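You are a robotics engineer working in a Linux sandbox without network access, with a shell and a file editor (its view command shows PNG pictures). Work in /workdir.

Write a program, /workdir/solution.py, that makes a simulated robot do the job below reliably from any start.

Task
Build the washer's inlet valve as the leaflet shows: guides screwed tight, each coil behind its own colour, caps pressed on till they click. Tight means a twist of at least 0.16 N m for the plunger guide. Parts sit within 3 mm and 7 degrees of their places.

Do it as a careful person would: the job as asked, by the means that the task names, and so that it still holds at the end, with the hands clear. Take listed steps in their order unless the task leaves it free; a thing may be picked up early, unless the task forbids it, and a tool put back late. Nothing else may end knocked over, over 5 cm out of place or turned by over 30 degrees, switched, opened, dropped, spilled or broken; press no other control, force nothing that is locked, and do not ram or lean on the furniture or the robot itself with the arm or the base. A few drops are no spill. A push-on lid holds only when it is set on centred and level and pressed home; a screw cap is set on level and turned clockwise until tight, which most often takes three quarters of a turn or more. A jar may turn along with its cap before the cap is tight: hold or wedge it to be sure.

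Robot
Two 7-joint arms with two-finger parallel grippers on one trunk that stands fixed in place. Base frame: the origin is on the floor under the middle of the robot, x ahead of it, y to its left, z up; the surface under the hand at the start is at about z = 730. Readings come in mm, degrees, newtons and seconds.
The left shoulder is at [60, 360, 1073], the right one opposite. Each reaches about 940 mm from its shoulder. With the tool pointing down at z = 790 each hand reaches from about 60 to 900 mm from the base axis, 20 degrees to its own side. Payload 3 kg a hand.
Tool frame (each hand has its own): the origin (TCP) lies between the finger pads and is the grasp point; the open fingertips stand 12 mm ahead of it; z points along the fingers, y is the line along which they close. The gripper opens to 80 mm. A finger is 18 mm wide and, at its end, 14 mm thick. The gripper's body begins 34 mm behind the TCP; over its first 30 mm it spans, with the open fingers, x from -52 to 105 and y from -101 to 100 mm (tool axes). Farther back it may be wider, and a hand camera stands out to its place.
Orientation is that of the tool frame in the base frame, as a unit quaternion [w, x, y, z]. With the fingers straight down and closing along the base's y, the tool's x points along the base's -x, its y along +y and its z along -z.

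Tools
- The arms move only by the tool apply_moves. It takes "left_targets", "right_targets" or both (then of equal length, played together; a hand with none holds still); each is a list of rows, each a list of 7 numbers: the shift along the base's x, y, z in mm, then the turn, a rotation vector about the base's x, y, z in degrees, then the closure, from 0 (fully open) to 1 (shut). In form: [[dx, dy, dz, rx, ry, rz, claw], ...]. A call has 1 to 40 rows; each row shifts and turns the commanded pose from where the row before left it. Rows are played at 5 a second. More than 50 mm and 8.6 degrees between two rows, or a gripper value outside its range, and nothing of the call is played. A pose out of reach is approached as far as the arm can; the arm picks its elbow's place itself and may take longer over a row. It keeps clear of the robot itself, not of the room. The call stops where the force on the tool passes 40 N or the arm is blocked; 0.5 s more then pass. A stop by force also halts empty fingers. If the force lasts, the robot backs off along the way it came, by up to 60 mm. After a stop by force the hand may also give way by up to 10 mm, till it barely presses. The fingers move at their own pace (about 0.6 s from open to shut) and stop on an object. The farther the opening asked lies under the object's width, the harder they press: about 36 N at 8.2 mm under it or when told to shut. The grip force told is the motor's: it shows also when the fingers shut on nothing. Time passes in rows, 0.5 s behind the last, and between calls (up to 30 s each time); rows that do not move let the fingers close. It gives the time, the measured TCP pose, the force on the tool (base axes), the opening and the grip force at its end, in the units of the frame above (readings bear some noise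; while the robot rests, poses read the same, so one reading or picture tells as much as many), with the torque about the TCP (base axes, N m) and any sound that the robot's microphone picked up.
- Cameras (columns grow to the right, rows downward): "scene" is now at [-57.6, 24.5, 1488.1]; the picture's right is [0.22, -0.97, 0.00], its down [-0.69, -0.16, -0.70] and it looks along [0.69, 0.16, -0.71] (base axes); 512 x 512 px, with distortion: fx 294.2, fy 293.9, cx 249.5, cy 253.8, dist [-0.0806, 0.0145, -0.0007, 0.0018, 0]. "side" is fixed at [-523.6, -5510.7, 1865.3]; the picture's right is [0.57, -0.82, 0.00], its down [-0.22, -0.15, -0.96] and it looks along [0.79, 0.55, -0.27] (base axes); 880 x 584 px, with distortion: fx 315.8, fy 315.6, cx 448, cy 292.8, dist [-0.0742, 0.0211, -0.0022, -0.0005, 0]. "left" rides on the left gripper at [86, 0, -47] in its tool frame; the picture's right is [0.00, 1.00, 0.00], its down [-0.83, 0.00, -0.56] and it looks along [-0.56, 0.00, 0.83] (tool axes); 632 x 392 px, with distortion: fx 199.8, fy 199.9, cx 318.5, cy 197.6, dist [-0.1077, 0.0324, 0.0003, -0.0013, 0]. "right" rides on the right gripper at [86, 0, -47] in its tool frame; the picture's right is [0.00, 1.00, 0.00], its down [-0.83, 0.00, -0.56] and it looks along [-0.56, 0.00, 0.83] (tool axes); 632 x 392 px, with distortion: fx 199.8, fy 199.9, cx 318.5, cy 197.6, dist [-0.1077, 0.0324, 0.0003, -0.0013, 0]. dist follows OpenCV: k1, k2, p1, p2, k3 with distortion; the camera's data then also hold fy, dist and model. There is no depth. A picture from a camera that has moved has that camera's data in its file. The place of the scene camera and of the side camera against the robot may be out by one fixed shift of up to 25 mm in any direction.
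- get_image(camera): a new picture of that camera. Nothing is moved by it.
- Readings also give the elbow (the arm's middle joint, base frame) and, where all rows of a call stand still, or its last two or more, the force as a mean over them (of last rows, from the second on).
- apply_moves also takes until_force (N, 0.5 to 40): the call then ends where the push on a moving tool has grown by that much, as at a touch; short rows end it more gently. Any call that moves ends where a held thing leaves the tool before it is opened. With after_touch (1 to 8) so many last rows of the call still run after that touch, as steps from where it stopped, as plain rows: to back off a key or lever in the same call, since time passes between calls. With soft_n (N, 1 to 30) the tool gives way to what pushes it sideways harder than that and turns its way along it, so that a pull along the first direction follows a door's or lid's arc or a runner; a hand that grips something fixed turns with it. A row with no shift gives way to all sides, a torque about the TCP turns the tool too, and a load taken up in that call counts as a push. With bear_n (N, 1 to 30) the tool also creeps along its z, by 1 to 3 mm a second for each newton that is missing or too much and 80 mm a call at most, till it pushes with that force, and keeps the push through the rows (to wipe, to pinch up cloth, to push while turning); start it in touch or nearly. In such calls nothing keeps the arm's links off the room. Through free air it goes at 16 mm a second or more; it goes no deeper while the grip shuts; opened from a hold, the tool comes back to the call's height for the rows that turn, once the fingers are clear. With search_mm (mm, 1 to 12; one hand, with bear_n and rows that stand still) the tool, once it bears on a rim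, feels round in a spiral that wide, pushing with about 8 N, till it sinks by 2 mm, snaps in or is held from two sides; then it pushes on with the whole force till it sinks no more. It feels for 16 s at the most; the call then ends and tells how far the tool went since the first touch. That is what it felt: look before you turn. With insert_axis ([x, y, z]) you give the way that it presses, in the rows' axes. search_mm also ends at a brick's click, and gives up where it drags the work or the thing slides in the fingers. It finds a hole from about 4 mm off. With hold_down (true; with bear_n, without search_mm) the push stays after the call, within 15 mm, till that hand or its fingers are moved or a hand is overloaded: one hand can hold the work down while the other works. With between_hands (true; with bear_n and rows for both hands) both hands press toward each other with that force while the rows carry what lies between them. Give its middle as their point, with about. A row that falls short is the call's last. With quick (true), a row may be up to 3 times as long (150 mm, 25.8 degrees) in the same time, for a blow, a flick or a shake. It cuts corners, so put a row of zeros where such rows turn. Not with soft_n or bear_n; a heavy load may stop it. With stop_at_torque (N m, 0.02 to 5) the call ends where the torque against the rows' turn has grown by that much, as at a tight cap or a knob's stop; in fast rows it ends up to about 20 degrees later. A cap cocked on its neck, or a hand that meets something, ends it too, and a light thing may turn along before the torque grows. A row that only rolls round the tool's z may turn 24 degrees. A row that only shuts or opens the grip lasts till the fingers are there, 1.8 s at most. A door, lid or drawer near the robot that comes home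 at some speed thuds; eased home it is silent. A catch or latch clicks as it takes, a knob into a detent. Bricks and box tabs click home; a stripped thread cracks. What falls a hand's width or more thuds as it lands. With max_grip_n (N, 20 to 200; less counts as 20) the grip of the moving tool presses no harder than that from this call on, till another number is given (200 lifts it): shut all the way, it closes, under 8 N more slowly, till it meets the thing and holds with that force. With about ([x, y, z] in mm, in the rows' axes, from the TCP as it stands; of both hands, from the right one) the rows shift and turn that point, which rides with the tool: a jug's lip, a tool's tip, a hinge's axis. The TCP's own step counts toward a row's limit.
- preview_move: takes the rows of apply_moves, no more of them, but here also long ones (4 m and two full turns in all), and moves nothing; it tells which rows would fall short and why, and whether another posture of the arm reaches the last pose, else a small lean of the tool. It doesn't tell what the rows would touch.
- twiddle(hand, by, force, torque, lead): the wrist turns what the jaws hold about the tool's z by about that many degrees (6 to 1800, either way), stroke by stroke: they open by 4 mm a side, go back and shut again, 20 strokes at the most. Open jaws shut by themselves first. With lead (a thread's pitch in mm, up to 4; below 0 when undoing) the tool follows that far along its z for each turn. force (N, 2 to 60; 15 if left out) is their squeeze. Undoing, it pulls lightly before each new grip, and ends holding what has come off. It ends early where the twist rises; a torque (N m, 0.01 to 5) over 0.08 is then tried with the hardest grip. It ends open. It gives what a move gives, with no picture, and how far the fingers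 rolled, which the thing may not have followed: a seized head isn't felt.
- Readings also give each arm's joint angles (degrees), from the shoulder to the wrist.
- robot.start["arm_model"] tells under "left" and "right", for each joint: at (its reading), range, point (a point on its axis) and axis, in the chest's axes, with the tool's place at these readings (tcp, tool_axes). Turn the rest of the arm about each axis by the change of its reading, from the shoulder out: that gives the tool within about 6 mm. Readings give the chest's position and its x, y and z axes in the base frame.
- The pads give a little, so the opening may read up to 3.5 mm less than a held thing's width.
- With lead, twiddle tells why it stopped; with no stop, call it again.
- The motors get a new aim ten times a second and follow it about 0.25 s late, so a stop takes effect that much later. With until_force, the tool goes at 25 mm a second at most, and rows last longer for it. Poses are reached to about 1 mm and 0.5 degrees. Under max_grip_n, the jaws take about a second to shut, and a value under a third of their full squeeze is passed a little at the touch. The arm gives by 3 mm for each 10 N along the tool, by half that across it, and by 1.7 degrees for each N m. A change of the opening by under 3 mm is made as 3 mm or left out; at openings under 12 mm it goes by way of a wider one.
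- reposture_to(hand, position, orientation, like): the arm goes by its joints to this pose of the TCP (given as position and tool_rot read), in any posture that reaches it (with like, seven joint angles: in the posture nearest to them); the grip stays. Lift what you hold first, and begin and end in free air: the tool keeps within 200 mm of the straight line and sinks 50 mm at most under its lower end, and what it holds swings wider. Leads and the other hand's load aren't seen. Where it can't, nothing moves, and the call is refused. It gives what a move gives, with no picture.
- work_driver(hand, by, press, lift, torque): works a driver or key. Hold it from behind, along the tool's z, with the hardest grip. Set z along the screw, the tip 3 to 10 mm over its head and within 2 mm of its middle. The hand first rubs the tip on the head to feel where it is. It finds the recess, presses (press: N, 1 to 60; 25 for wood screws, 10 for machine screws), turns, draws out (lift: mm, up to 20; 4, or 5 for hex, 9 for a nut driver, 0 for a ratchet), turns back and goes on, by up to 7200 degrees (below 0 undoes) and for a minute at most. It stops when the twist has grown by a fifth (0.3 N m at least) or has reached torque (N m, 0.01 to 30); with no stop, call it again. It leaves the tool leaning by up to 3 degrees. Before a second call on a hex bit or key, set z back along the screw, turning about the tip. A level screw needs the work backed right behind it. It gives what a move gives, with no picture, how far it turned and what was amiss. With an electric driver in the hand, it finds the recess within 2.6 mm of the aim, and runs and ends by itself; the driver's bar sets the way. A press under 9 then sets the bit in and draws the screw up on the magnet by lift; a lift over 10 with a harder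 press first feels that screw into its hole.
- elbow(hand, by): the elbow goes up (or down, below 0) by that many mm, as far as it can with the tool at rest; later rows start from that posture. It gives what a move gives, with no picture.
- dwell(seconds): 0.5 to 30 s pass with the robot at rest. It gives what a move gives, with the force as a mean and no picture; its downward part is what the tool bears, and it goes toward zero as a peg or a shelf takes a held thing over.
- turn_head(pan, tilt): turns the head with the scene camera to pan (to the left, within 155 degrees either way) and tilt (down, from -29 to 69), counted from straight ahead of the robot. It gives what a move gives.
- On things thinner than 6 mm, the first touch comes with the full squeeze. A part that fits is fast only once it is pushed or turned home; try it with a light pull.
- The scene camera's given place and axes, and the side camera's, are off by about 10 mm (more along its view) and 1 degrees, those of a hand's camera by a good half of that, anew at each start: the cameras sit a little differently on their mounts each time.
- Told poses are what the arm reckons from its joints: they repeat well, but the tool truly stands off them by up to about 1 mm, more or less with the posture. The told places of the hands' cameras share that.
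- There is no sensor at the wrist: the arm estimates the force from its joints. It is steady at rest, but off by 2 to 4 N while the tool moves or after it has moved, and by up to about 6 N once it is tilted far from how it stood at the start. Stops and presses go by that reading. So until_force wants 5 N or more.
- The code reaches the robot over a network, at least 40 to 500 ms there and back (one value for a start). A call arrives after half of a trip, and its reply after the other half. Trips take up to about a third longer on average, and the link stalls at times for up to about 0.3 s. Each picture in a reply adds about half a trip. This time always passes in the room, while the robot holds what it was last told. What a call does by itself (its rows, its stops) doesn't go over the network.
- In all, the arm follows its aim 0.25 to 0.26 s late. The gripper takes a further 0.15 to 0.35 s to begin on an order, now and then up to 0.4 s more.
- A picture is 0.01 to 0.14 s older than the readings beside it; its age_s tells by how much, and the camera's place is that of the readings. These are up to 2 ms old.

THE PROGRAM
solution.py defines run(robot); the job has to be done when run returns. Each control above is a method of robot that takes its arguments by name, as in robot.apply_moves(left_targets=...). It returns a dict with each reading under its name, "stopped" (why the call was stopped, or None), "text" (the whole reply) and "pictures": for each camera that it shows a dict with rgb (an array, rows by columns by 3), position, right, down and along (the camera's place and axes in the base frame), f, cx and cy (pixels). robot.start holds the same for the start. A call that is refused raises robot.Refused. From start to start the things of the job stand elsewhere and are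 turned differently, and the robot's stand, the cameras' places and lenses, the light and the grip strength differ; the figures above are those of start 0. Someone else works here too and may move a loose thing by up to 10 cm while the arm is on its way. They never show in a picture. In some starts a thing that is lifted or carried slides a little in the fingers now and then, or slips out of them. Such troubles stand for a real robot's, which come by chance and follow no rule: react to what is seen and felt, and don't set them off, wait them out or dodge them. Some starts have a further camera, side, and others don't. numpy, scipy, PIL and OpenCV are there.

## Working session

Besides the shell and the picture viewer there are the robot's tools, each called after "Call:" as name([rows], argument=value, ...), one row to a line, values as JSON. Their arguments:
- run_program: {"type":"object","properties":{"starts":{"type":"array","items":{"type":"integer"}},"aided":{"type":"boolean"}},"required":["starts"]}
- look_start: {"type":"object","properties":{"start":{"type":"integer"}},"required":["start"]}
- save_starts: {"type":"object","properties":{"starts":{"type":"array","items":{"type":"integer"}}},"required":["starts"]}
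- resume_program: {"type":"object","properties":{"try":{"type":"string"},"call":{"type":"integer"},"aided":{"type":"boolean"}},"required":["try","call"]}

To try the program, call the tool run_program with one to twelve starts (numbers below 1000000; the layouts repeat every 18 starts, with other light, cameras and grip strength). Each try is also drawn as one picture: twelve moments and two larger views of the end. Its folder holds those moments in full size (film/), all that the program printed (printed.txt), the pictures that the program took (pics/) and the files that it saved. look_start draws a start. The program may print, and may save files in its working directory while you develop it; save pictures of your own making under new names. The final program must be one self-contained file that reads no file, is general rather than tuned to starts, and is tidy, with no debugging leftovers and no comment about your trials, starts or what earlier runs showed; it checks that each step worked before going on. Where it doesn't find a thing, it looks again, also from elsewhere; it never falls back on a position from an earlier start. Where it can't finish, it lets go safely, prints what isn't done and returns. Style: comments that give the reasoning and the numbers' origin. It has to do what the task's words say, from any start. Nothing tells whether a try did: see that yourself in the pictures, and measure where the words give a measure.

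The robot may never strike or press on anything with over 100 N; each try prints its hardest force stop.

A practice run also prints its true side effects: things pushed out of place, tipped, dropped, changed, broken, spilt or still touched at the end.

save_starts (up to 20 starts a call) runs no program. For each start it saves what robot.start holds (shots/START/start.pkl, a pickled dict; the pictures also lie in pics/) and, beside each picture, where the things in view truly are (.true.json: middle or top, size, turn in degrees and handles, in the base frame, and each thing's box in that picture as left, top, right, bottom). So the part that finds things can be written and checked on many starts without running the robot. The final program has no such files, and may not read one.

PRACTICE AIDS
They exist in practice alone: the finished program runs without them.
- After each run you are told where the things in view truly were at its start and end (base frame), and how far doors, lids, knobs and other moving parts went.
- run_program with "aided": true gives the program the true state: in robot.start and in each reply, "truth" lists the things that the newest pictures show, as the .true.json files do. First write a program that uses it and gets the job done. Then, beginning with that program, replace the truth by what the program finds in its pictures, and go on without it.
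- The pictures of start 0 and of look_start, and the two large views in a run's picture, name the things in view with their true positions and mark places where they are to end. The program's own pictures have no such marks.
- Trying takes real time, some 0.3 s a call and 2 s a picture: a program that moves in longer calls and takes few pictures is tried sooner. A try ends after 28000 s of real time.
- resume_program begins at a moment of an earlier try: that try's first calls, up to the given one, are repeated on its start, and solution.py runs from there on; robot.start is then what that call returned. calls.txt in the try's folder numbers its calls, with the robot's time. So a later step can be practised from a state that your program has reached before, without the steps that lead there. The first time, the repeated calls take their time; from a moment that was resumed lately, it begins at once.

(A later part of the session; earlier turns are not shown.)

```bash
cd /workdir && cat src/f_search.py src/g_plan.py; cat dev/hooks.py
```

```text
# How far a first guess at a loose part is off, in mm along and degrees about x, y and z.
STANDING, LYING = (3, 3, 0, 0, 0, 0), (3, 3, 1, 3, 3, 8)
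PLATE_EDGES = np.vstack([rectangle(-96, 40, -100, 100, z, 1.5) for z in (0, PLATE)]
                        + [rectangle(-92, -78, y - 21, y + 21, PLATE + 1, 1.5) for y in SEATS.values()])


class Evidence:
    """A view in which the edges of things already known count neither for nor against a part."""

    def __init__(self, view, room):
        self.view = view
        self.free = np.zeros(view.size[::-1], np.uint8)
        self.free[4:-4, 4:-4] = 1
        board, valve, leaflet = room.board, room.valve, room.leaflet
        edges = np.vstack([board.outline(view.eye), placed(PLATE_EDGES, valve.origin, valve.axes)])
        for pixel in np.int32(view.pixels(view.seen(edges, valve.solids)[:, :3]) + 0.5):
            cv2.circle(self.free, tuple(pixel), 2, 0, -1)
        self.blank(view.pixels(leaflet.at(LEAFLET.edges[:, :3])))
        self.cover([solid.moved(view.position, view.axes) for solid in gripper(view.gap)]
                   + room.assembly()[1:])
        cells = view.pixels(board.at(grid((-220, 80, 20), (-310, 310, 20), 0)))
        cells = cells[sample(self.free, cells) > 0]
        self.wood = np.median(sample(view.tone, cells) if len(cells) > 20 else view.tone[::9, 300], 0)

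    def blank(self, pixels):
        corners = [np.int32(np.clip(pixels, -2000, 2000) * 8)]
        cv2.fillPoly(self.free, corners, 0, shift=3)
        cv2.polylines(self.free, corners, True, 0, 3, shift=3)

    def cover(self, solids):
        for solid in solids:
            pixels = np.float32(self.view.pixels(solid.points(8)))
            if self.view.inside(pixels).any():
                self.blank(cv2.convexHull(pixels)[:, 0])
        self.sharp = np.dstack([self.view.edges, np.ones_like(self.free)]) * self.free[..., None]
        self.soft = cv2.GaussianBlur(self.sharp, (0, 0), 1.3)

    def paint(self, pixels, name):
        """How well the colours at these pixels suit a paint, from 0 to 1."""
        red, green, blue = np.moveaxis(sample(self.view.tone, pixels) - self.wood, -1, 0)
        colour = np.stack([red - green, blue - green, (red + green + blue) / 3], -1)
        usual, spread = PAINTS[name]
        return np.exp(-0.5 * np.square((colour - usual) / spread).sum(-1))


def weigh(kind, centres, axes, evidence, soft=False):
    """Scores many guesses at a part: how its outline meets edges, and how its paint suits.

    Near views count most. A third of a view's worth of doubt is added, so that a guess that is
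    hardly seen can't score high.
    """
    edges, seen = np.zeros(len(centres)), np.full(len(centres), 0.3)
    paint, coated = np.zeros(len(centres)), np.full(len(centres), 0.05)
    radius, low, high = kind.cylinders[0 if kind is GUIDE else -1]
    side = np.float32([(radius * np.cos(a), radius * np.sin(a), low + h * (high - low))
                       for a in (-0.6, 0.6) for h in (0.3, 0.6)])
    for e in evidence:
        origin, camera = e.view.local(np.zeros(3), np.eye(3))
        middles = np.float32(origin + centres @ camera.T)
        distance = np.linalg.norm(middles, axis=1)
        use = np.flatnonzero(e.view.inside(e.view.lens(middles)) & (distance < 420))
        middles, weight = middles[use, None], np.minimum(250 / distance[use], 1.6) ** 2
        up, sight = np.float32(axes[use] @ camera.T), -unit(middles[:, 0])
        rise = np.clip((sight * up).sum(1), -1, 1)
        toward = unit(sight - rise[:, None] * up)
        frames = np.stack([toward, np.cross(up, toward), up], 1)
        outline = kind.outlines[np.int32(15.5 + np.arcsin(rise) * 30 / np.pi)]
        points = middles + outline[..., :3] @ frames
        pixels = e.view.lens(points)
        ax, ay = np.moveaxis(unit(e.view.lens(points + outline[..., 3:] @ frames) - pixels), -1, 0)
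        found = sample(e.soft if soft else e.sharp, pixels)
        edges[use] += weight * (found[..., 0] * (ay * ay - ax * ax) - found[..., 1] * 2 * ax * ay).mean(1)
        seen[use] += weight * found[..., 2].mean(1)
        pixels = e.view.lens(middles + side @ frames)
        counts = sample(e.soft, pixels)[..., 2] * (weight * (1 - rise ** 2))[:, None] / len(side)
        paint[use] += (e.paint(pixels, kind.paint) * counts).sum(1)
        coated[use] += counts.sum(1)
    return edges / seen * np.minimum(0.4 + 1.5 * paint / coated, 1)


def busy_cells(cells, evidence):
    """Those cells that have an unexplained edge within 7 pixels in most views."""
    busy, seen = np.zeros(len(cells)), np.full(len(cells), 0.2)
    for e in evidence:
        strength = cv2.dilate(np.hypot(e.soft[..., 0], e.soft[..., 1]), np.ones((15, 15)))
        pixels = e.view.pixels(cells + 8 * UP)
        weight = np.minimum(250 / np.linalg.norm(cells - e.view.eye, axis=1), 1.6) ** 4
        weight *= sample(e.soft, pixels)[:, 2]
        busy += weight * sample(strength, pixels)
        seen += weight
    return cells[busy / seen > 0.3]


def guesses(kind, tilt, cells, evidence, count):
    """The best few distinct places and headings for a part that rests at this tilt."""
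    headings = [0] if tilt % 180 == 0 else range(0, 180 if kind.reversible else 360, 15)
    axes = np.array([turn(z=h) @ turn(y=tilt) @ UP for h in headings])
    centres = np.repeat(cells + kind.rest_height(tilt) * UP, len(axes), axis=0)
    axes = np.tile(axes, (len(cells), 1))
    score = np.concatenate([weigh(kind, centres[i:i + 5000], axes[i:i + 5000], evidence, True)
                            for i in range(0, len(centres) + 1, 5000)])
    for _ in range(count):
        if len(score) and score.max() > 0.12:
            best = score.argmax()
            score[np.linalg.norm(centres - centres[best], axis=1) < kind.size] = 0
            yield Thing(kind, centres[best], axes_along(axes[best]))


def overlap(part, other):
    points = np.vstack([part.origin, part.at(part.kind.points)])
    return not clear(points, [solid.grown(-2.5) for solid in other.solids])


def find_parts(wanted, cells, views, room):
    """Finds the wanted kinds over the cells: standing ones first, the surest first.

    Each find is blanked out, so that a guide's tube isn't also taken for a plunger.
    """
    evidence, known = [Evidence(view, room) for view in views], room.board.solids + room.assembly()
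    wanted, found, pool = list(wanted), [], []
    for any_tilt, needed in ((False, 0.55), (True, 0.3)):
        cells = busy_cells(cells, evidence)
        for kind in dict.fromkeys(wanted):
            for tilt in (0,) + kind.tilts * any_tilt:
                for part in guesses(kind, tilt, cells, evidence, wanted.count(kind) + 3):
                    near = [view for view in views if np.linalg.norm(view.eye - part.origin) < 380]
                    pool.append(fit(part, near, known, LYING if tilt % 180 else STANDING))
        while True:
            pool = [p for p in pool if p.kind in wanted and not any(overlap(p, f) for f in found)]
            for part in pool:
                part.score = weigh(part.kind, part.origin[None], part.axis[None], evidence)[0]
            pool.sort(key=lambda p: -p.score * p.kind.size ** 0.25)
            best = next((p for p in pool if p.score > needed), None)
            if not best:
                break
            found.append(best)
            wanted.remove(best.kind)
            for e in evidence:
                e.cover(best.solids)
    return found


def carried(points, pose):
    return pose[:3] + points @ tool_axes(pose).T


class Room:
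    """What is known of the things on the table, and how a hand gets around among them."""

    def __init__(self, valve, hands):
        self.hands, self.valve = hands, valve
        self.board, self.leaflet = Thing(BOARD, valve.origin, valve.axes), None
        # Fitted parts are kept in the valve's frame, by their steps: the valve isn't fixed.
        self.loose, self.fitted = [], {}

    def assembly(self, without=None):
        parts = [part for step, part in self.fitted.items() if step is not without]
        return self.valve.solids + solids_of(self.valve.bears(parts))

    def solids(self, without=None, firm=0.0, loose=0.0):
        """Everything but one loose part or step, grown by margins for firm and for loose things."""
        things = [thing for thing in self.loose + [self.leaflet] if thing not in (None, without)]
        return ([solid.grown(firm) for solid in self.board.solids + self.assembly(without)]
                + [solid.grown(loose) for solid in solids_of(things)])

    def ground(self, points):
        """Height of what a loose part would rest on: table, board, rack or base plate."""
        height = np.zeros(len(points))
        for solid in self.board.solids + self.valve.solids[:1]:
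            over = solid.distance(points * [1, 1, 0] + solid.centre * UP) < 0
            height[over] = np.maximum(height[over], solid.centre[2] + solid.half[2])
        return height

    def park(self, hand):
        if not hand.resting():
            self.cross(hand, hand.rest)
        if hand.crooked():
            hand.straighten()

    def make_way(self, hand):
        self.park(self.hands[hand is self.hands[0]])

    def travel(self, hand, goal, load=None):
        self.make_way(hand)
        self.cross(hand, goal, load)

    def cross(self, hand, goal, load=None):
        """Up, across and down, 12 mm clear of everything, but low: a load may slip."""
        points = np.vstack([hand_points(round(hand.gap)),
                            load.at(load.kind.points) if load else hand_points(round(hand.opening))])
        obstacles = self.solids(firm=12, loose=12)
        for height in np.arange(max(hand.pose[2], goal[2]), 1200, 15):
            up, over = (raised(pose, height - pose[2]) for pose in (hand.pose, goal))
            way = [hand.drawn_in(pose) for pose in between(up, over, 20, 7)]
            if all(clear(carried(points, pose), obstacles) for pose in [up] + way + [over]):
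                break
        # The arm lags, so it waits for a row at each corner.
        way = [hand.drawn_in(pose) for pose in between(up, over, 34)[:-1]]
        hand.go(up, up, *way, over, over, goal)

    def look_at(self, hand, point, yaw, back=50, height=100):
        """A picture from as near the wanted eye point as reach and things allow."""
        pose = np.r_[point, yaw, 0]
        pose[:3] += turn(z=yaw) @ [-back, 0, height] - tool_axes(pose) @ hand.eye
        pose, obstacles = hand.drawn_in(pose), self.solids(firm=12, loose=12)
        while not clear(carried(hand_points(round(hand.opening)), pose), obstacles):
            pose = hand.drawn_in(raised(pose, 8))
        self.travel(hand, pose)
        return hand.look()

    def look_round(self, point, asides, back=50, height=100):
        """Pictures of a point from several sides, by the hand that is out unless it is far."""
        hand = min(self.hands, key=lambda h: np.linalg.norm(h.shoulder - point) + 60 * h.resting())
        return [self.look_at(hand, point, hand.bearing(point) - hand.sign * aside, back, height)
                for aside in asides]

    def free_spots(self, part):
        """Three places on the board with room for a hand all round, if possible in reach of both."""
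        cells = self.board.at(grid((-215, 75, 10), (-305, 305, 10), 0))
        others = self.solids(without=part)[2:]
        space = np.min([solid.distance(cells + 8 * UP) for solid in others], axis=0)
        stretch = np.array([max(hand.stretch(np.r_[cell + 40 * UP, 0, 0]) for hand in self.hands)
                            for cell in cells])
        score = (np.minimum(space, 65) - 0.3 * np.maximum(stretch - 690, 0)
                 - 0.02 * np.linalg.norm(cells - part.origin, axis=1))
        score[space < part.kind.size + 5] = -np.inf
        for _ in range(3):
            spot = cells[score.argmax()]
            score[np.linalg.norm(cells - spot, axis=1) < 50] = -np.inf
            yield spot

    def reaches(self, hand, *stops):
        """The robot won't let a hand through the other arm, so that one makes way first."""
        self.make_way(hand)
        return hand.reaches(*stops)

    def stroke(self, point, opening, angle):
        """A hand and its poses at a point, for the longest free clockwise turn up to the angle."""
        points, obstacles = hand_points(round(opening)), self.solids(firm=1, loose=5)
        strokes, most = [], angle // 8 + 1
        for hand, pitch in itertools.product(self.hands, (0, -6, 6, -12, 12, -18, 18)):
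            poses = [np.r_[point, yaw, pitch] for yaw in range(240, -241, -8)]
            for free, run in itertools.groupby(poses, lambda pose: hand.may_reach(pose, 4)
                                               and clear(carried(points, pose), obstacles)):
                if free:
                    run = list(run)
                    run = run[max(0, len(run) - most) // 2:][:most]
                    merit = (len(run) / most / (1 + abs(pitch) / 12) - 0.1 * hand.resting()
                             - hand.stretch(run[len(run) // 2]) / 3000)
                    strokes.append((merit, hand, run))
        for _, hand, run in sorted(strokes, key=lambda stroke: -stroke[0]):
            if len(run) > min(most - 1, 3) and self.reaches(hand, raised(run[0], 40), run[0], run[-1]):
                return hand, run
        raise Failed("no hand has room at the valve")


TIP_CORNERS = np.array([(x, y, TIP) for x in (-9, 9) for y in (-20, -1, 1, 20)], float)


class Grip:
    """A way to take a part by one of its cylinders, with the TCP at a level along its axis.

    A lying part that is hemmed in can be taken askew, so that the closing jaws square it up, or
    end to end (skew 90). Either only serves to lay it down in the open.
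    """

    def __init__(self, room, hand, part, shape, level, yaw, pitch, skew=0):
        self.hand, self.part, self.shape, self.level, self.skew = hand, part, shape, level, skew
        radius, low, high = shape
        self.pose = np.r_[part.origin + level * part.axis, yaw, pitch]
        self.width = part.kind.height if skew == 90 else 2 * radius
        self.span = self.width + (self.width / 3 + 18) * np.tan(np.radians(abs(skew) % 90))
        # The tips can't go below the ground, so a low part gets only the pads' ends or corners.
        tips = carried(TIP_CORNERS + np.sign(TIP_CORNERS) * [0, self.span / 2, 0], self.pose)
        self.pose[2] += max(0, (room.ground(tips) + 1.2 - tips[:, 2]).max())
        self.take_at(self.pose)
        if skew == 90:
            touch = np.arange(-radius, radius, 0.5)[:, None] * [0, 0, 1]
        else:
            touch = np.arange(low + 0.25, high, 0.5)[:, None] * self.held.axis
        on_pad = np.abs(self.held.origin + touch - [0, 0, 2.8]) < [9, 9, 9.6]
        self.contact = 0.5 * on_pad.all(1).sum()

    def take_at(self, pose):
        """Sets how the part sits in the tool frame once the jaws have centred and squared it."""
        axes = tool_axes(pose)
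        held = self.part.moved(-axes.T @ pose[:3], axes.T)
        axis = unit(held.axis * ([0, 1, 0] if self.skew == 90 else [1, 0, 1]))
        self.held = Thing(held.kind, (held.origin + self.level * held.axis) * [1, 0, 1] - self.level * axis,
                         turn(*np.degrees(np.cross(held.axis, axis))) @ held.axes)

    def holds(self):
        """The pads give, so the opening reads up to 3.5 mm under the width."""
        return abs(self.hand.gap - self.width) < 3.5

    def pitch_for(self, tilt):
        if self.skew:
            return self.pose[4] if tilt else np.inf
        return wrap(tilt - np.degrees(np.arctan2(-self.held.axis[0], -self.held.axis[2])))

    def pose_for(self, spot, tilt, yaw):
        """The pose that rests the held part on a spot, tilted toward the yaw's heading."""
        pose = np.r_[spot + self.part.kind.rest_height(abs(tilt)) * UP, yaw, self.pitch_for(tilt)]
        pose[:3] -= tool_axes(pose) @ self.held.origin
        return pose


def approaches(part):
    """Yields the part either way up, a yaw, a skew and what these two cost."""
    if not 8 < part.tilt < 172:
        for angle in range(-360, 361, 15):
            # A coil's terminals stand out, so the jaws stay over 50 degrees away from them.
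            aside = abs(np.sin(np.radians(angle))) if part.kind in COILS.values() else 0
            if aside < 0.6:
                yield part, part.yaw + angle, 0, 2 * aside
        return
    skews = (0, -15, 15, -30, 30, 90) if abs(part.tilt - 90) < 20 else (0,)
    for way_up in [part] + [Thing(part.kind, part.origin, part.axes @ turn(x=180))] * part.kind.reversible:
        for angle, skew in itertools.product(range(-360, 361, 180), skews):
            yield way_up, heading(way_up.axis) + angle + skew, skew, min(abs(skew) / 15, 3)


def grips(room, loose):
    """All grips that may be in reach and lay enough of the part on the pads, each with a cost."""
    downs, step = ((-3, 0, 3, 7), 6) if loose.tilt < 8 else ((-3, 0, 3, 7, 12, 18, 24), 3)
    shapes = loose.kind.cylinders
    holds = [(shape, shape[2] - down) for shape in shapes for down in downs]
    for hand, (part, yaw, skew, cost) in itertools.product(room.hands, approaches(loose)):
        cost += (abs(yaw - hand.bearing(part.origin)) / 200 + 0.3 * hand.resting()
                 + np.linalg.norm(part.origin - hand.shoulder) / 400)
        for pitch in range(-48, 61, 6 if skew else step):
            if hand.may_reach(np.r_[part.origin, yaw, pitch], -30):
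                for shape, level in [(shapes[-1], 0)] if skew == 90 else holds:
                    grip = Grip(room, hand, part, shape, level, yaw, pitch, skew)
                    if grip.contact >= min(6, shape[2] - shape[1]):
                        yield grip, (cost + (pitch / 40) ** 2 + 6 / grip.contact
                                     + (shapes[-1, 2] - shape[2]) / 20)


class Planner:
    """Chooses grips and poses. Wide margins to loose things and to full stretch are tried first."""

    MARGINS = ((7, 14), (3, 10), (1, 7))

    def __init__(self, room, part):
        self.room, self.part, self.asked = room, part, {}
        self.obstacles = {margin: room.solids(part, 1, margin) for margin, _ in self.MARGINS}
        self.free = functools.cache(self.free)

    def free(self, hand, opening, margin, *pose):
        pose = np.array(pose)
        points = carried(hand_points(round(opening)), pose)
        return hand.may_reach(pose, 2 * margin - 2) and all(
            clear(points + rise * UP, self.obstacles[margin]) for rise in (0, 15, 40))

    def reached(self, hand, *poses):
        key = hand, len(poses), *np.round(poses[-1] / [30, 30, 30, 1, 1])
        if key not in self.asked:
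            stops = [stop for pose in poses for stop in (raised(pose, 80), pose)]
            self.asked[key] = self.room.reaches(hand, *stops)
        return self.asked[key]

    def places(self, grip, spots, tilt, facing, margin, play):
        """Yields (spot, tilt, yaw) at which the hand has room to set the part down and open."""
        for spot in spots:
            for yaw in end_yaws(grip, spot, tilt, facing):
                if self.free(grip.hand, grip.width + play, margin, *grip.pose_for(spot, tilt, yaw).round(1)):
                    yield spot, tilt, yaw

    def move(self, spots, tilts=(0,), facing=None, lean=60):
        """A grip and a place on one of the spots, or None.

        lean limits the hand's pitch as it sets down; facing is where a coil's terminals must point.
        """
        choices = [(cost + 2.5 * (grip.pitch_for(tilt) / lean) ** 2, grip, tilt)
                   for grip, cost in grips(self.room, self.part) for tilt in tilts
                   if abs(grip.pitch_for(tilt)) <= lean]
        choices.sort(key=lambda choice: choice[0])
        for (margin, play), (_, grip, tilt) in itertools.product(self.MARGINS, choices):
            if (self.free(grip.hand, grip.span + play, margin, *grip.pose)
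                    and clear(hand_points(round(grip.width + 2)), grip.held.solids)):
                for place in self.places(grip, spots, tilt, facing, margin, play):
                    if not self.reached(grip.hand, grip.pose):
                        break
                    if self.reached(grip.hand, grip.pose, grip.pose_for(*place)):
                        grip.play = play
                        return grip, place
        return None

    def way_down(self, grip, spots):
        """A place for a part that is already in the hand, or None."""
        tilt = min((0, -90, 90), key=lambda tilt: abs(grip.pitch_for(tilt)))
        return next((place for margin, _ in self.MARGINS
                     for place in self.places(grip, spots, tilt, None, margin, grip.play)
                     if self.reached(grip.hand, grip.pose_for(*place))), None)


def end_yaws(grip, spot, tilt, facing):
    """Yaws to set down at, best first.

    A part left lying should point across the arm's line: the wrist bends most easily sideways.
    """
    if facing is not None:
        upright = grip.held.moved(0, tool_axes([0, 0, 0, 0, grip.pitch_for(0)]))
        return wrap(facing - upright.yaw) + np.array([0, -360, 360])
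    bearing = grip.hand.bearing(spot)
    liked = bearing - 90 * grip.hand.sign * (grip.skew != 90) if tilt else (bearing + grip.pose[3]) / 2
    return sorted(range(-240, 241, 15), key=lambda yaw: abs(yaw - liked))

# ---------------- dev hooks ----------------
import pickle,time,traceback,re,os
np.set_printoptions(precision=1,suppress=True,linewidth=250)
LOG=open('log.txt','w');ST=dict(truth=[],clock=0,n=0,job=None)
def log(*a): _print(f"[{ST['n']} {ST['clock']:.0f}s]",*a,file=LOG,flush=True)
class Proxy:
    def __init__(s,r): s.r=r;s.start=r.start;s.Refused=r.Refused
    def __getattr__(s,name):
        def f(**k):
            o=getattr(s.r,name)(**k);ST['n']+=1
            if 'clock' in o: ST['clock']=o['clock']
            if name=='get_image': ST['truth']=o.get('truth') or []
            if name=='preview_move' and 'fall short' in o['text']: log('  preview',o['text'][:200].replace('\n',' '))
            if name in('apply_moves','reposture_to','elbow'):
                side=k.get('hand') or ('left' if 'left_targets' in k else 'right');opt={a:b for a,b in k.items() if 'targets' not in a and a!='max_grip_n'}
                extra=[l[:200] for l in o['text'].split('\n') if l and not l.startswith(('left_','right_','chest','clock','head ','head:','stopped','stops so')) and 'joints allow' not in l and 'played' not in l[:40]]
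                with open('moves.txt','a') as m: _print(ST['n'],ST['clock'],side[0],len(k.get(side+'_targets',[])),opt,o[side+'_position'],o[side+'_finger_gap'],o[side+'_force'],o[side+'_moment'],o[side+'_joint angles'],file=m)
                if o['stopped'] or extra or 'bear_n' in opt or name!='apply_moves':
                    log('  ',side[0],name[:5],opt,'z',o[side+'_position'][2],'gap',o[side+'_finger_gap'],'F',o[side+'_force'],'M',o[side+'_moment'],'STOP '+re.sub(r'stopped in row|\(\w+ hand\): |; the commanded.*','',o['stopped'])[:150] if o['stopped'] else '',extra or '')
            return o
        return f
def kind_of(name):
    for k,K in (('cap',CAP),('guide',GUIDE),('plunger',PLUNGER),*[(c+' coil',k) for c,k in COILS.items()],('filter',FILTER),('diaphragm',DIAPHRAGM),('valve body',VALVE)):
        if k in name: return K
def true_centre(t):
    c=np.array(t['centre'],float)
    if 'valve body' in t['name']: return c+turn(z=t['yaw']+90)@[26,0,-21]
    return c-2.5*turn(z=t['yaw'])[:,1] if 'coil' in t['name'] and 'cap' not in t['name'] else c
def nearest(part,truth=None):
    T=[t for t in (ST['truth'] if truth is None else truth) if kind_of(t['name']) is part.kind]
    return min(T,key=lambda t:np.linalg.norm(true_centre(t)-part.origin)) if T else None
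def vs(part,truth=None):
    t=nearest(part,truth)
    return f"err {part.origin-true_centre(t)} tilt {part.tilt:.0f}/{t['tilt']} head {heading(part.axis) if part.tilt>8 else part.yaw-90:.0f}/{t['yaw']:.0f}" if t else ''
_vi=View.__init__
def vinit(s,hand,pic):
    _vi(s,hand,pic);s.truth=ST['truth'];s.raw=cv2.imencode('.png',pic['rgb'][:,:,::-1])[1];s.meta={k:v for k,v in pic.items() if k!='rgb'};s.n=ST['n']
View.__init__=vinit
def pv(v): return dict(side=v.hand.side,position=v.position,axes=v.axes,gap=v.gap,png=v.raw,meta=v.meta,truth=v.truth,n=v.n,eye=v.hand.eye,eye_axes=v.hand.eye_axes)
def pp(p): return (p.kind.name,p.origin,p.axes)
def ps(S): return [(s.centre,s.half,s.axes) for s in S]
def record(**k):
    with open('rec.pkl','ab') as f: pickle.dump(k,f)
_measure=measure
def measure(part,views,solids,*a,**k):
    seen,score=_measure(part,views,solids,*a,**k);st=traceback.extract_stack();who=st[-2].name
    T=[t for v in views for t in v.truth]
    d=seen.origin-part.origin
    if who=='check_hold' and (t:=nearest(part,T)): who+=f' true {(true_centre(t)-part.origin)@views[0].axes}'.replace(' ','_')
    ang=wrap(seen.yaw-part.yaw) if part.kind is VALVE else np.degrees(np.arccos(min(1,seen.axis@part.axis)))
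    log(f'  {who} {part.kind.name} v{len(views)} sc {score:.2f} moved {d} {ang:.1f}',vs(seen,T))
    record(what=st[-2].name,part=pp(part),seen=pp(seen),views=[pv(v) for v in views],solids=ps(solids),n=ST['n'],args=a)
    return seen,score
_search=Job.search
def search(s,views,*a,**k):
    t0=time.process_time();out=_search(s,views,*a,**k);R=s.room;T=[t for v in views for t in v.truth];loc=lambda p:(p-R.board.origin)@R.board.axes
    log('search',len(R.loose),'fitted',len(R.fitted),f'views {len(views)} {time.process_time()-t0:.0f}s','valve',R.valve.origin,round(R.valve.yaw,2),'leaflet',loc(R.leaflet.origin),round(R.leaflet.yaw,1))
    for p in R.loose:
        t=nearest(p,T)
        if p.score<.5 or p.tilt>8 or t and np.linalg.norm(true_centre(t)-p.origin)>2.5: log('    ',p.kind.name,loc(p.origin),f'{p.score:.2f} tilt {p.tilt:.0f}',vs(p,T))
    record(what='search',views=[pv(v) for v in views],board=pp(R.board),valve=pp(R.valve),leaflet=pp(R.leaflet),fitted=[pp(p) for p in R.fitted.values()],loose=[pp(p) for p in R.loose],n=ST['n'])
    return out
Job.search=search
_move=Planner.move
def move(s,*a,**k):
    t0=time.process_time();m=_move(s,*a,**k);room,part=s.room,s.part
    log('plan',part.kind.name,(part.origin-room.board.origin)@room.board.axes,f'{time.process_time()-t0:.0f}s',m and f'{m[0].hand.side} {m[0].pose[3:]} -> {m[0].pose_for(*m[1])[3:]} lv {m[0].level:.0f} c {m[0].contact} skew {m[0].skew} play {m[0].play}')
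    return m
Planner.move=move
_terminals=turned_to_terminals
def turned_to_terminals(coil,views,solids):
    out=_terminals(coil,views,solids);log('  terminals',round(out.yaw),vs(out,[t for v in views for t in v.truth]));return out
_stroke=Room.stroke
def stroke(s,*a):
    t0=time.process_time();h,run=_stroke(s,*a);log('stroke',h.side,run[0][3:],run[-1][3:],f'{time.process_time()-t0:.0f}s');return h,run
Room.stroke=stroke
_run=run
_print=print
def print(*a,**k):
    log('PRINT',*a)
    _print(*a,**k)
def run(robot):
    try: _run(Proxy(robot))
    except Exception: log(traceback.format_exc());raise
    log('end')
```

Call:
run_program(starts=[38,40,44,45,46,50,51,54], aided=true)

```text
start 38: the program ran to its end; ended at 1448 s after 596 calls; force stops 0; side effects: none; picture: runs/022_start38/film.png
truly, at the start (base frame, mm): diaphragm middle [628.0, 441.0, 741.0], turned 6.0 degrees; plunger middle [689.0, 389.0, 758.0], turned 10.0 degrees; red coil middle [633.0, -185.0, 753.0], turned -90.0 degrees; diaphragm middle [712.0, 238.0, 751.0], turned 140.0 degrees; plunger middle [418.0, 67.0, 758.0], turned -161.0 degrees; blue coil middle [464.0, -75.0, 753.0], turned 28.0 degrees; diaphragm middle [488.0, 358.0, 751.0], turned -55.0 degrees; plunger middle [629.0, 370.0, 758.0], turned -65.0 degrees; yellow coil middle [638.0, -100.0, 753.0], turned -90.0 degrees; inlet filter middle [454.0, -279.0, 740.0], turned -179.0 degrees; plunger guide middle [658.0, 234.0, 760.0], turned -7.0 degrees; coil cap middle [558.0, -77.0, 746.0], turned -149.0 degrees; plunger guide middle [655.0, 330.0, 771.0], turned -90.0 degrees; coil cap middle [545.0, -142.0, 746.0], turned -90.0 degrees; plunger guide middle [540.0, 365.0, 771.0], turned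 -90.0 degrees; coil cap middle [545.0, -204.0, 746.0], turned -90.0 degrees
truly, at the end (base frame, mm): red coil middle [643.0, 144.0, 810.0], turned -89.0 degrees; blue coil middle [643.0, 81.0, 810.0], turned -90.0 degrees; yellow coil middle [643.0, 17.0, 810.0], turned -90.0 degrees; inlet filter middle [583.0, 81.0, 776.0], turned 94.0 degrees; plunger guide middle [640.0, 17.0, 801.0], turned -99.0 degrees; coil cap middle [641.0, 145.0, 830.0], turned -149.0 degrees; plunger guide middle [641.0, 145.0, 801.0], turned -105.0 degrees; coil cap middle [640.0, 81.0, 830.0], turned -90.0 degrees; plunger guide middle [640.0, 81.0, 801.0], turned -105.0 degrees; coil cap middle [640.0, 17.0, 830.0], turned -75.0 degrees
guide at the yellow seat: the guide isn't where it was

start 40: the program ran to its end; ended at 1667 s after 635 calls; force stops 0; side effects: none; picture: runs/022_start40/film.png
truly, at the start (base frame, mm): diaphragm middle [511.0, 257.0, 751.0], turned 100.0 degrees; plunger middle [523.0, -11.0, 758.0], turned -147.0 degrees; red coil middle [732.0, -235.0, 753.0], turned -90.0 degrees; diaphragm middle [726.0, 370.0, 746.0], turned -127.0 degrees; plunger middle [797.0, 169.0, 758.0], turned 175.0 degrees; blue coil middle [562.0, -140.0, 753.0], turned -90.0 degrees; diaphragm middle [569.0, 102.0, 751.0], turned 5.0 degrees; plunger middle [625.0, 354.0, 758.0], turned 109.0 degrees; yellow coil middle [737.0, -150.0, 753.0], turned -90.0 degrees; inlet filter middle [523.0, -324.0, 740.0], turned 0.0 degrees; plunger guide middle [743.0, 208.0, 760.0], turned -153.0 degrees; coil cap middle [645.0, -130.0, 746.0], turned -90.0 degrees; plunger guide middle [755.0, 280.0, 771.0], turned -90.0 degrees; coil cap middle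 [642.0, -211.0, 746.0], turned -176.0 degrees; plunger guide middle [640.0, 315.0, 771.0], turned -90.0 degrees; coil cap middle [645.0, -254.0, 746.0], turned -90.0 degrees
truly, at the end (base frame, mm): plunger middle [741.0, -32.0, 799.0], turned -93.0 degrees; red coil middle [732.0, -235.0, 753.0], turned -90.0 degrees; diaphragm middle [741.0, -33.0, 781.0], turned -74.0 degrees; blue coil middle [562.0, -140.0, 753.0], turned -90.0 degrees; yellow coil middle [737.0, -150.0, 753.0], turned -90.0 degrees; inlet filter middle [523.0, -324.0, 740.0], turned 0.0 degrees; plunger guide middle [753.0, 172.0, 758.0], turned -56.0 degrees; coil cap middle [645.0, -130.0, 746.0], turned -90.0 degrees; plunger guide middle [740.0, 95.0, 801.0], turned -105.0 degrees; coil cap middle [642.0, -211.0, 746.0], turned -176.0 degrees; plunger guide middle [740.0, 31.0, 801.0], turned -69.0 degrees; coil cap middle [645.0, -254.0, 746.0], turned -90.0 degrees
plunger at the blue seat: the left hand was stopped on its way
plunger at the blue seat: the left hand was stopped on its way
guide at the blue seat: the left hand was stopped on its way
guide at the yellow seat: the guide isn't where it was
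guide at the yellow seat: the guide isn't where it was
guide at the yellow seat: the guide isn't where it was
guide at the yellow seat: the guide isn't where it was

start 44: the program ran to its end; ended at 2093 s after 847 calls; force stops 0; side effects: none; picture: runs/022_start44/film.png
truly, at the start (base frame, mm): diaphragm middle [585.0, 332.0, 741.0], turned -63.0 degrees; plunger middle [453.0, 329.0, 735.0], turned 3.0 degrees; red coil middle [618.0, -283.0, 753.0], turned -84.0 degrees; diaphragm middle [723.0, 190.0, 751.0], turned 61.0 degrees; plunger middle [739.0, 149.0, 758.0], turned 74.0 degrees; blue coil middle [443.0, -207.0, 753.0], turned -29.0 degrees; diaphragm middle [461.0, -25.0, 751.0], turned -162.0 degrees; plunger middle [703.0, 131.0, 758.0], turned -96.0 degrees; yellow coil middle [637.0, -200.0, 753.0], turned -90.0 degrees; inlet filter middle [413.0, -53.0, 762.0], turned 60.0 degrees; plunger guide middle [641.0, 175.0, 760.0], turned 17.0 degrees; coil cap middle [541.0, -191.0, 746.0], turned 13.0 degrees; plunger guide middle [655.0, 230.0, 771.0], turned -90.0 degrees; coil cap middle [545.0, -242.0, 746.0], turned -90.0 degrees; plunger guide middle [540.0, 265.0, 771.0], turned -90.0 degrees; coil cap middle [545.0, -304.0, 746.0], turned -90.0 degrees
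truly, at the end (base frame, mm): red coil middle [643.0, 44.0, 810.0], turned -90.0 degrees; blue coil middle [644.0, -20.0, 810.0], turned -90.0 degrees; yellow coil middle [644.0, -84.0, 810.0], turned -88.0 degrees; inlet filter middle [584.0, -20.0, 782.0], turned 30.0 degrees; plunger guide middle [641.0, -84.0, 801.0], turned -99.0 degrees; coil cap middle [641.0, 44.0, 830.0], turned 13.0 degrees; plunger guide middle [641.0, 44.0, 801.0], turned -90.0 degrees; coil cap middle [641.0, -20.0, 830.0], turned -74.0 degrees; plunger guide middle [641.0, -20.0, 801.0], turned -107.0 degrees; coil cap middle [641.0, -84.0, 830.0], turned -76.0 degrees
guide at the yellow seat: the guide isn't where it was
filter at the inlet: the filter at the inlet isn't in its place
filter at the inlet: no filter is in sight
filter at the inlet: no filter is in sight
filter at the inlet: no filter is in sight

start 45: the program ran to its end; ended at 1364 s after 617 calls; force stops 0; side effects: none; picture: runs/022_start45/film.png
truly, at the start (base frame, mm): diaphragm middle [709.0, 82.0, 751.0], turned -124.0 degrees; plunger middle [478.0, -61.0, 758.0], turned -51.0 degrees; red coil middle [633.0, -335.0, 753.0], turned -90.0 degrees; diaphragm middle [454.0, 233.0, 751.0], turned 82.0 degrees; plunger middle [685.0, 241.0, 758.0], turned -171.0 degrees; blue coil middle [463.0, -240.0, 753.0], turned -90.0 degrees; diaphragm middle [726.0, 163.0, 751.0], turned 120.0 degrees; plunger middle [760.0, -21.0, 735.0], turned -92.0 degrees; yellow coil middle [638.0, -250.0, 753.0], turned -90.0 degrees; inlet filter middle [454.0, -429.0, 740.0], turned 6.0 degrees; plunger guide middle [640.0, 100.0, 771.0], turned -90.0 degrees; coil cap middle [545.0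, -230.0, 746.0], turned -90.0 degrees; plunger guide middle [631.0, 166.0, 760.0], turned 125.0 degrees; coil cap middle [545.0, -292.0, 746.0], turned -90.0 degrees; plunger guide middle [540.0, 215.0, 771.0], turned -90.0 degrees; coil cap middle [535.0, -358.0, 746.0], turned -157.0 degrees
truly, at the end (base frame, mm): red coil middle [642.0, -4.0, 810.0], turned -91.0 degrees; blue coil middle [642.0, -68.0, 810.0], turned -90.0 degrees; yellow coil middle [642.0, -132.0, 810.0], turned -90.0 degrees; inlet filter middle [581.0, -68.0, 776.0], turned 26.0 degrees; plunger guide middle [639.0, -4.0, 801.0], turned -85.0 degrees; coil cap middle [639.0, -4.0, 830.0], turned -75.0 degrees; plunger guide middle [639.0, -132.0, 801.0], turned 35.0 degrees; coil cap middle [639.0, -68.0, 830.0], turned -90.0 degrees; plunger guide middle [639.0, -68.0, 801.0], turned -108.0 degrees; coil cap middle [639.0, -132.0, 830.0], turned -142.0 degrees
guide at the yellow seat: the guide isn't where it was
filter at the inlet: the right hand didn't arrive

start 46: the program ran to its end; ended at 1123 s after 473 calls; force stops 0; side effects: none; picture: runs/022_start46/film.png
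truly, at the start (base frame, mm): diaphragm middle [553.0, 146.0, 751.0], turned 139.0 degrees; plunger middle [470.0, 7.0, 758.0], turned 129.0 degrees; red coil middle [682.0, -185.0, 753.0], turned -90.0 degrees; diaphragm middle [758.0, 401.0, 751.0], turned -8.0 degrees; plunger middle [644.0, 424.0, 748.0], turned 57.0 degrees; blue coil middle [490.0, -93.0, 753.0], turned 83.0 degrees; diaphragm middle [543.0, 88.0, 751.0], turned 135.0 degrees; plunger middle [816.0, 7.0, 735.0], turned 58.0 degrees; yellow coil middle [687.0, -100.0, 753.0], turned -90.0 degrees; inlet filter middle [693.0, -228.0, 762.0], turned -99.0 degrees; plunger guide middle [690.0, 250.0, 771.0], turned -90.0 degrees; coil cap middle [591.0, -66.0, 746.0], turned -104.0 degrees; plunger guide middle [705.0, 330.0, 771.0], turned -90.0 degrees; coil cap middle [595.0, -142.0, 746.0], turned -90.0 degrees; plunger guide middle [590.0, 365.0, 771.0], turned -90.0 degrees; coil cap middle [595.0, -204.0, 746.0], turned -90.0 degrees
truly, at the end (base frame, mm): red coil middle [683.0, -185.0, 753.0], turned -90.0 degrees; diaphragm middle [691.0, 16.0, 781.0], turned -22.0 degrees; blue coil middle [491.0, -93.0, 753.0], turned 83.0 degrees; plunger middle [692.0, 16.0, 799.0], turned -147.0 degrees; yellow coil middle [688.0, -100.0, 753.0], turned -90.0 degrees; inlet filter middle [693.0, -228.0, 762.0], turned -99.0 degrees; plunger guide middle [691.0, 144.0, 801.0], turned -91.0 degrees; coil cap middle [591.0, -66.0, 746.0], turned -104.0 degrees; plunger guide middle [691.0, 80.0, 801.0], turned -105.0 degrees; coil cap middle [595.0, -142.0, 746.0], turned -90.0 degrees; plunger guide middle [618.0, 117.0, 766.0], turned -47.0 degrees; coil cap middle [595.0, -204.0, 746.0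], turned -90.0 degrees
plunger at the yellow seat: the plunger is out of reach
guide at the yellow seat: the left hand was stopped on its way
guide at the yellow seat: the jaws didn't close on the guide
guide at the yellow seat: the guide isn't where it was
guide at the yellow seat: the guide isn't where it was

start 50: the program ran to its end; ended at 1656 s after 753 calls; force stops 0; side effects: none; picture: runs/022_start50/film.png
truly, at the start (base frame, mm): diaphragm middle [527.0, 45.0, 751.0], turned -47.0 degrees; plunger middle [521.0, -149.0, 758.0], turned 1.0 degrees; red coil middle [732.0, -285.0, 753.0], turned -90.0 degrees; diaphragm middle [625.0, 322.0, 745.0], turned -27.0 degrees; plunger middle [564.0, 36.0, 758.0], turned 3.0 degrees; blue coil middle [562.0, -190.0, 753.0], turned -90.0 degrees; diaphragm middle [540.0, -41.0, 751.0], turned 42.0 degrees; plunger middle [495.0, 248.0, 748.0], turned -142.0 degrees; yellow coil middle [737.0, -200.0, 753.0], turned -90.0 degrees; inlet filter middle [616.0, -105.0, 762.0], turned -120.0 degrees; plunger guide middle [740.0, 150.0, 771.0], turned -90.0 degrees; coil cap middle [631.0, -201.0, 746.0], turned 103.0 degrees; plunger guide middle [734.0, 226.0, 760.0], turned 138.0 degrees; coil cap middle [645.0, -242.0, 746.0], turned -90.0 degrees; plunger guide middle [640.0, 265.0, 771.0], turned -90.0 degrees; coil cap middle [645.0, -304.0, 746.0], turned -90.0 degrees
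truly, at the end (base frame, mm): red coil middle [743.0, 43.0, 810.0], turned -92.0 degrees; blue coil middle [743.0, -21.0, 810.0], turned -90.0 degrees; yellow coil middle [743.0, -85.0, 810.0], turned -92.0 degrees; inlet filter middle [616.0, -105.0, 762.0], turned -120.0 degrees; plunger guide middle [741.0, 43.0, 801.0], turned -90.0 degrees; coil cap middle [631.0, -201.0, 746.0], turned 103.0 degrees; plunger guide middle [740.0, -85.0, 801.0], turned 57.0 degrees; coil cap middle [645.0, -242.0, 746.0], turned -90.0 degrees; plunger guide middle [740.0, -21.0, 801.0], turned -91.0 degrees; coil cap middle [645.0, -304.0, 746.0], turned -90.0 degrees
guide at the yellow seat: the guide isn't where it was
yellow coil at the yellow seat: the yellow coil at the yellow seat isn't in its place
yellow coil at the yellow seat: no yellow coil is in sight
yellow coil at the yellow seat: no yellow coil is in sight
yellow coil at the yellow seat: no yellow coil is in sight

start 51: the program ran to its end; ended at 1713 s after 771 calls; force stops 0; side effects: none; picture: runs/022_start51/film.png
truly, at the start (base frame, mm): diaphragm middle [472.0, 42.0, 751.0], turned -79.0 degrees; plunger middle [682.0, 284.0, 758.0], turned 107.0 degrees; red coil middle [682.0, -285.0, 753.0], turned -90.0 degrees; diaphragm middle [528.0, -51.0, 751.0], turned -90.0 degrees; plunger middle [505.0, 10.0, 758.0], turned 104.0 degrees; blue coil middle [512.0, -190.0, 753.0], turned -90.0 degrees; diaphragm middle [475.0, 339.0, 741.0], turned 165.0 degrees; plunger middle [560.0, -94.0, 758.0], turned 16.0 degrees; yellow coil middle [687.0, -200.0, 753.0], turned -90.0 degrees; inlet filter middle [765.0, -159.0, 762.0], turned -88.0 degrees; plunger guide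 middle [690.0, 150.0, 771.0], turned -90.0 degrees; coil cap middle [595.0, -180.0, 746.0], turned -90.0 degrees; plunger guide middle [705.0, 230.0, 771.0], turned -90.0 degrees; coil cap middle [595.0, -242.0, 746.0], turned -90.0 degrees; plunger guide middle [571.0, 250.0, 760.0], turned -179.0 degrees; coil cap middle [595.0, -323.0, 746.0], turned -118.0 degrees
truly, at the end (base frame, mm): diaphragm middle [690.0, -20.0, 781.0], turned -83.0 degrees; plunger middle [690.0, -83.0, 799.0], turned 108.0 degrees; red coil middle [692.0, 44.0, 810.0], turned -91.0 degrees; diaphragm middle [690.0, 44.0, 781.0], turned -75.0 degrees; plunger middle [690.0, 45.0, 799.0], turned 118.0 degrees; blue coil middle [693.0, -20.0, 810.0], turned -90.0 degrees; diaphragm middle [690.0, -83.0, 781.0], turned 151.0 degrees; plunger middle [690.0, -20.0, 799.0], turned 15.0 degrees; yellow coil middle [693.0, -84.0, 810.0], turned -91.0 degrees; inlet filter middle [765.0, -159.0, 762.0], turned -88.0 degrees; plunger guide middle [690.0, 44.0, 801.0], turned -90.0 degrees; coil cap middle [595.0, -180.0, 746.0], turned -90.0 degrees; plunger guide middle [690.0, -20.0, 801.0], turned -106.0 degrees; coil cap middle [595.0, -242.0, 746.0], turned -90.0 degrees; plunger guide middle [691.0, -84.0, 801.0], turned -108.0 degrees; coil cap middle [595.0, -323.0, 746.0], turned -118.0 degrees
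guide at the yellow seat: the guide isn't where it was
yellow coil at the yellow seat: the yellow coil at the yellow seat isn't in its place
yellow coil at the yellow seat: no yellow coil is in sight
yellow coil at the yellow seat: no yellow coil is in sight
yellow coil at the yellow seat: no yellow coil is in sight

start 54: the program ran to its end; ended at 1596 s after 736 calls; force stops 0; side effects: none; picture: runs/022_start54/film.png
truly, at the start (base frame, mm): diaphragm middle [579.0, 151.0, 751.0], turned -98.0 degrees; plunger middle [809.0, 179.0, 758.0], turned 85.0 degrees; red coil middle [733.0, -135.0, 753.0], turned -90.0 degrees; diaphragm middle [822.0, 235.0, 751.0], turned -23.0 degrees; plunger middle [618.0, 49.0, 758.0], turned -148.0 degrees; blue coil middle [585.0, -33.0, 753.0], turned -135.0 degrees; diaphragm middle [808.0, 368.0, 751.0], turned -174.0 degrees; plunger middle [667.0, 480.0, 735.0], turned -1.0 degrees; yellow coil middle [738.0, -50.0, 753.0], turned -90.0 degrees; inlet filter middle [507.0, 96.0, 762.0], turned -33.0 degrees; plunger guide middle [749.0, 288.0, 760.0], turned 79.0 degrees; coil cap middle [645.0, -30.0, 746.0], turned -90.0 degrees; plunger guide middle [755.0, 380.0, 771.0], turned -90.0 degrees; coil cap middle [645.0, -92.0, 746.0], turned -90.0 degrees; plunger guide middle [659.0, 399.0, 760.0], turned -178.0 degrees; coil cap middle [645.0, -154.0, 746.0], turned -90.0 degrees
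truly, at the end (base frame, mm): red coil middle [742.0, 194.0, 810.0], turned -90.0 degrees; blue coil middle [585.0, -33.0, 753.0], turned -135.0 degrees; yellow coil middle [737.0, -50.0, 753.0], turned -90.0 degrees; inlet filter middle [507.0, 96.0, 762.0], turned -34.0 degrees; plunger guide middle [740.0, 130.0, 801.0], turned -53.0 degrees; coil cap middle [645.0, -30.0, 746.0], turned -90.0 degrees; plunger guide middle [740.0, 194.0, 801.0], turned -89.0 degrees; coil cap middle [645.0, -92.0, 746.0], turned -90.0 degrees; plunger guide middle [740.0, 66.0, 801.0], turned -115.0 degrees; coil cap middle [645.0, -154.0, 746.0], turned -90.0 degrees
guide at the blue seat: the guide isn't where it was
red coil at the red seat: the red coil at the red seat isn't in its place
red coil at the red seat: no red coil is in sight
red coil at the red seat: no red coil is in sight
red coil at the red seat: no red coil is in sight
```

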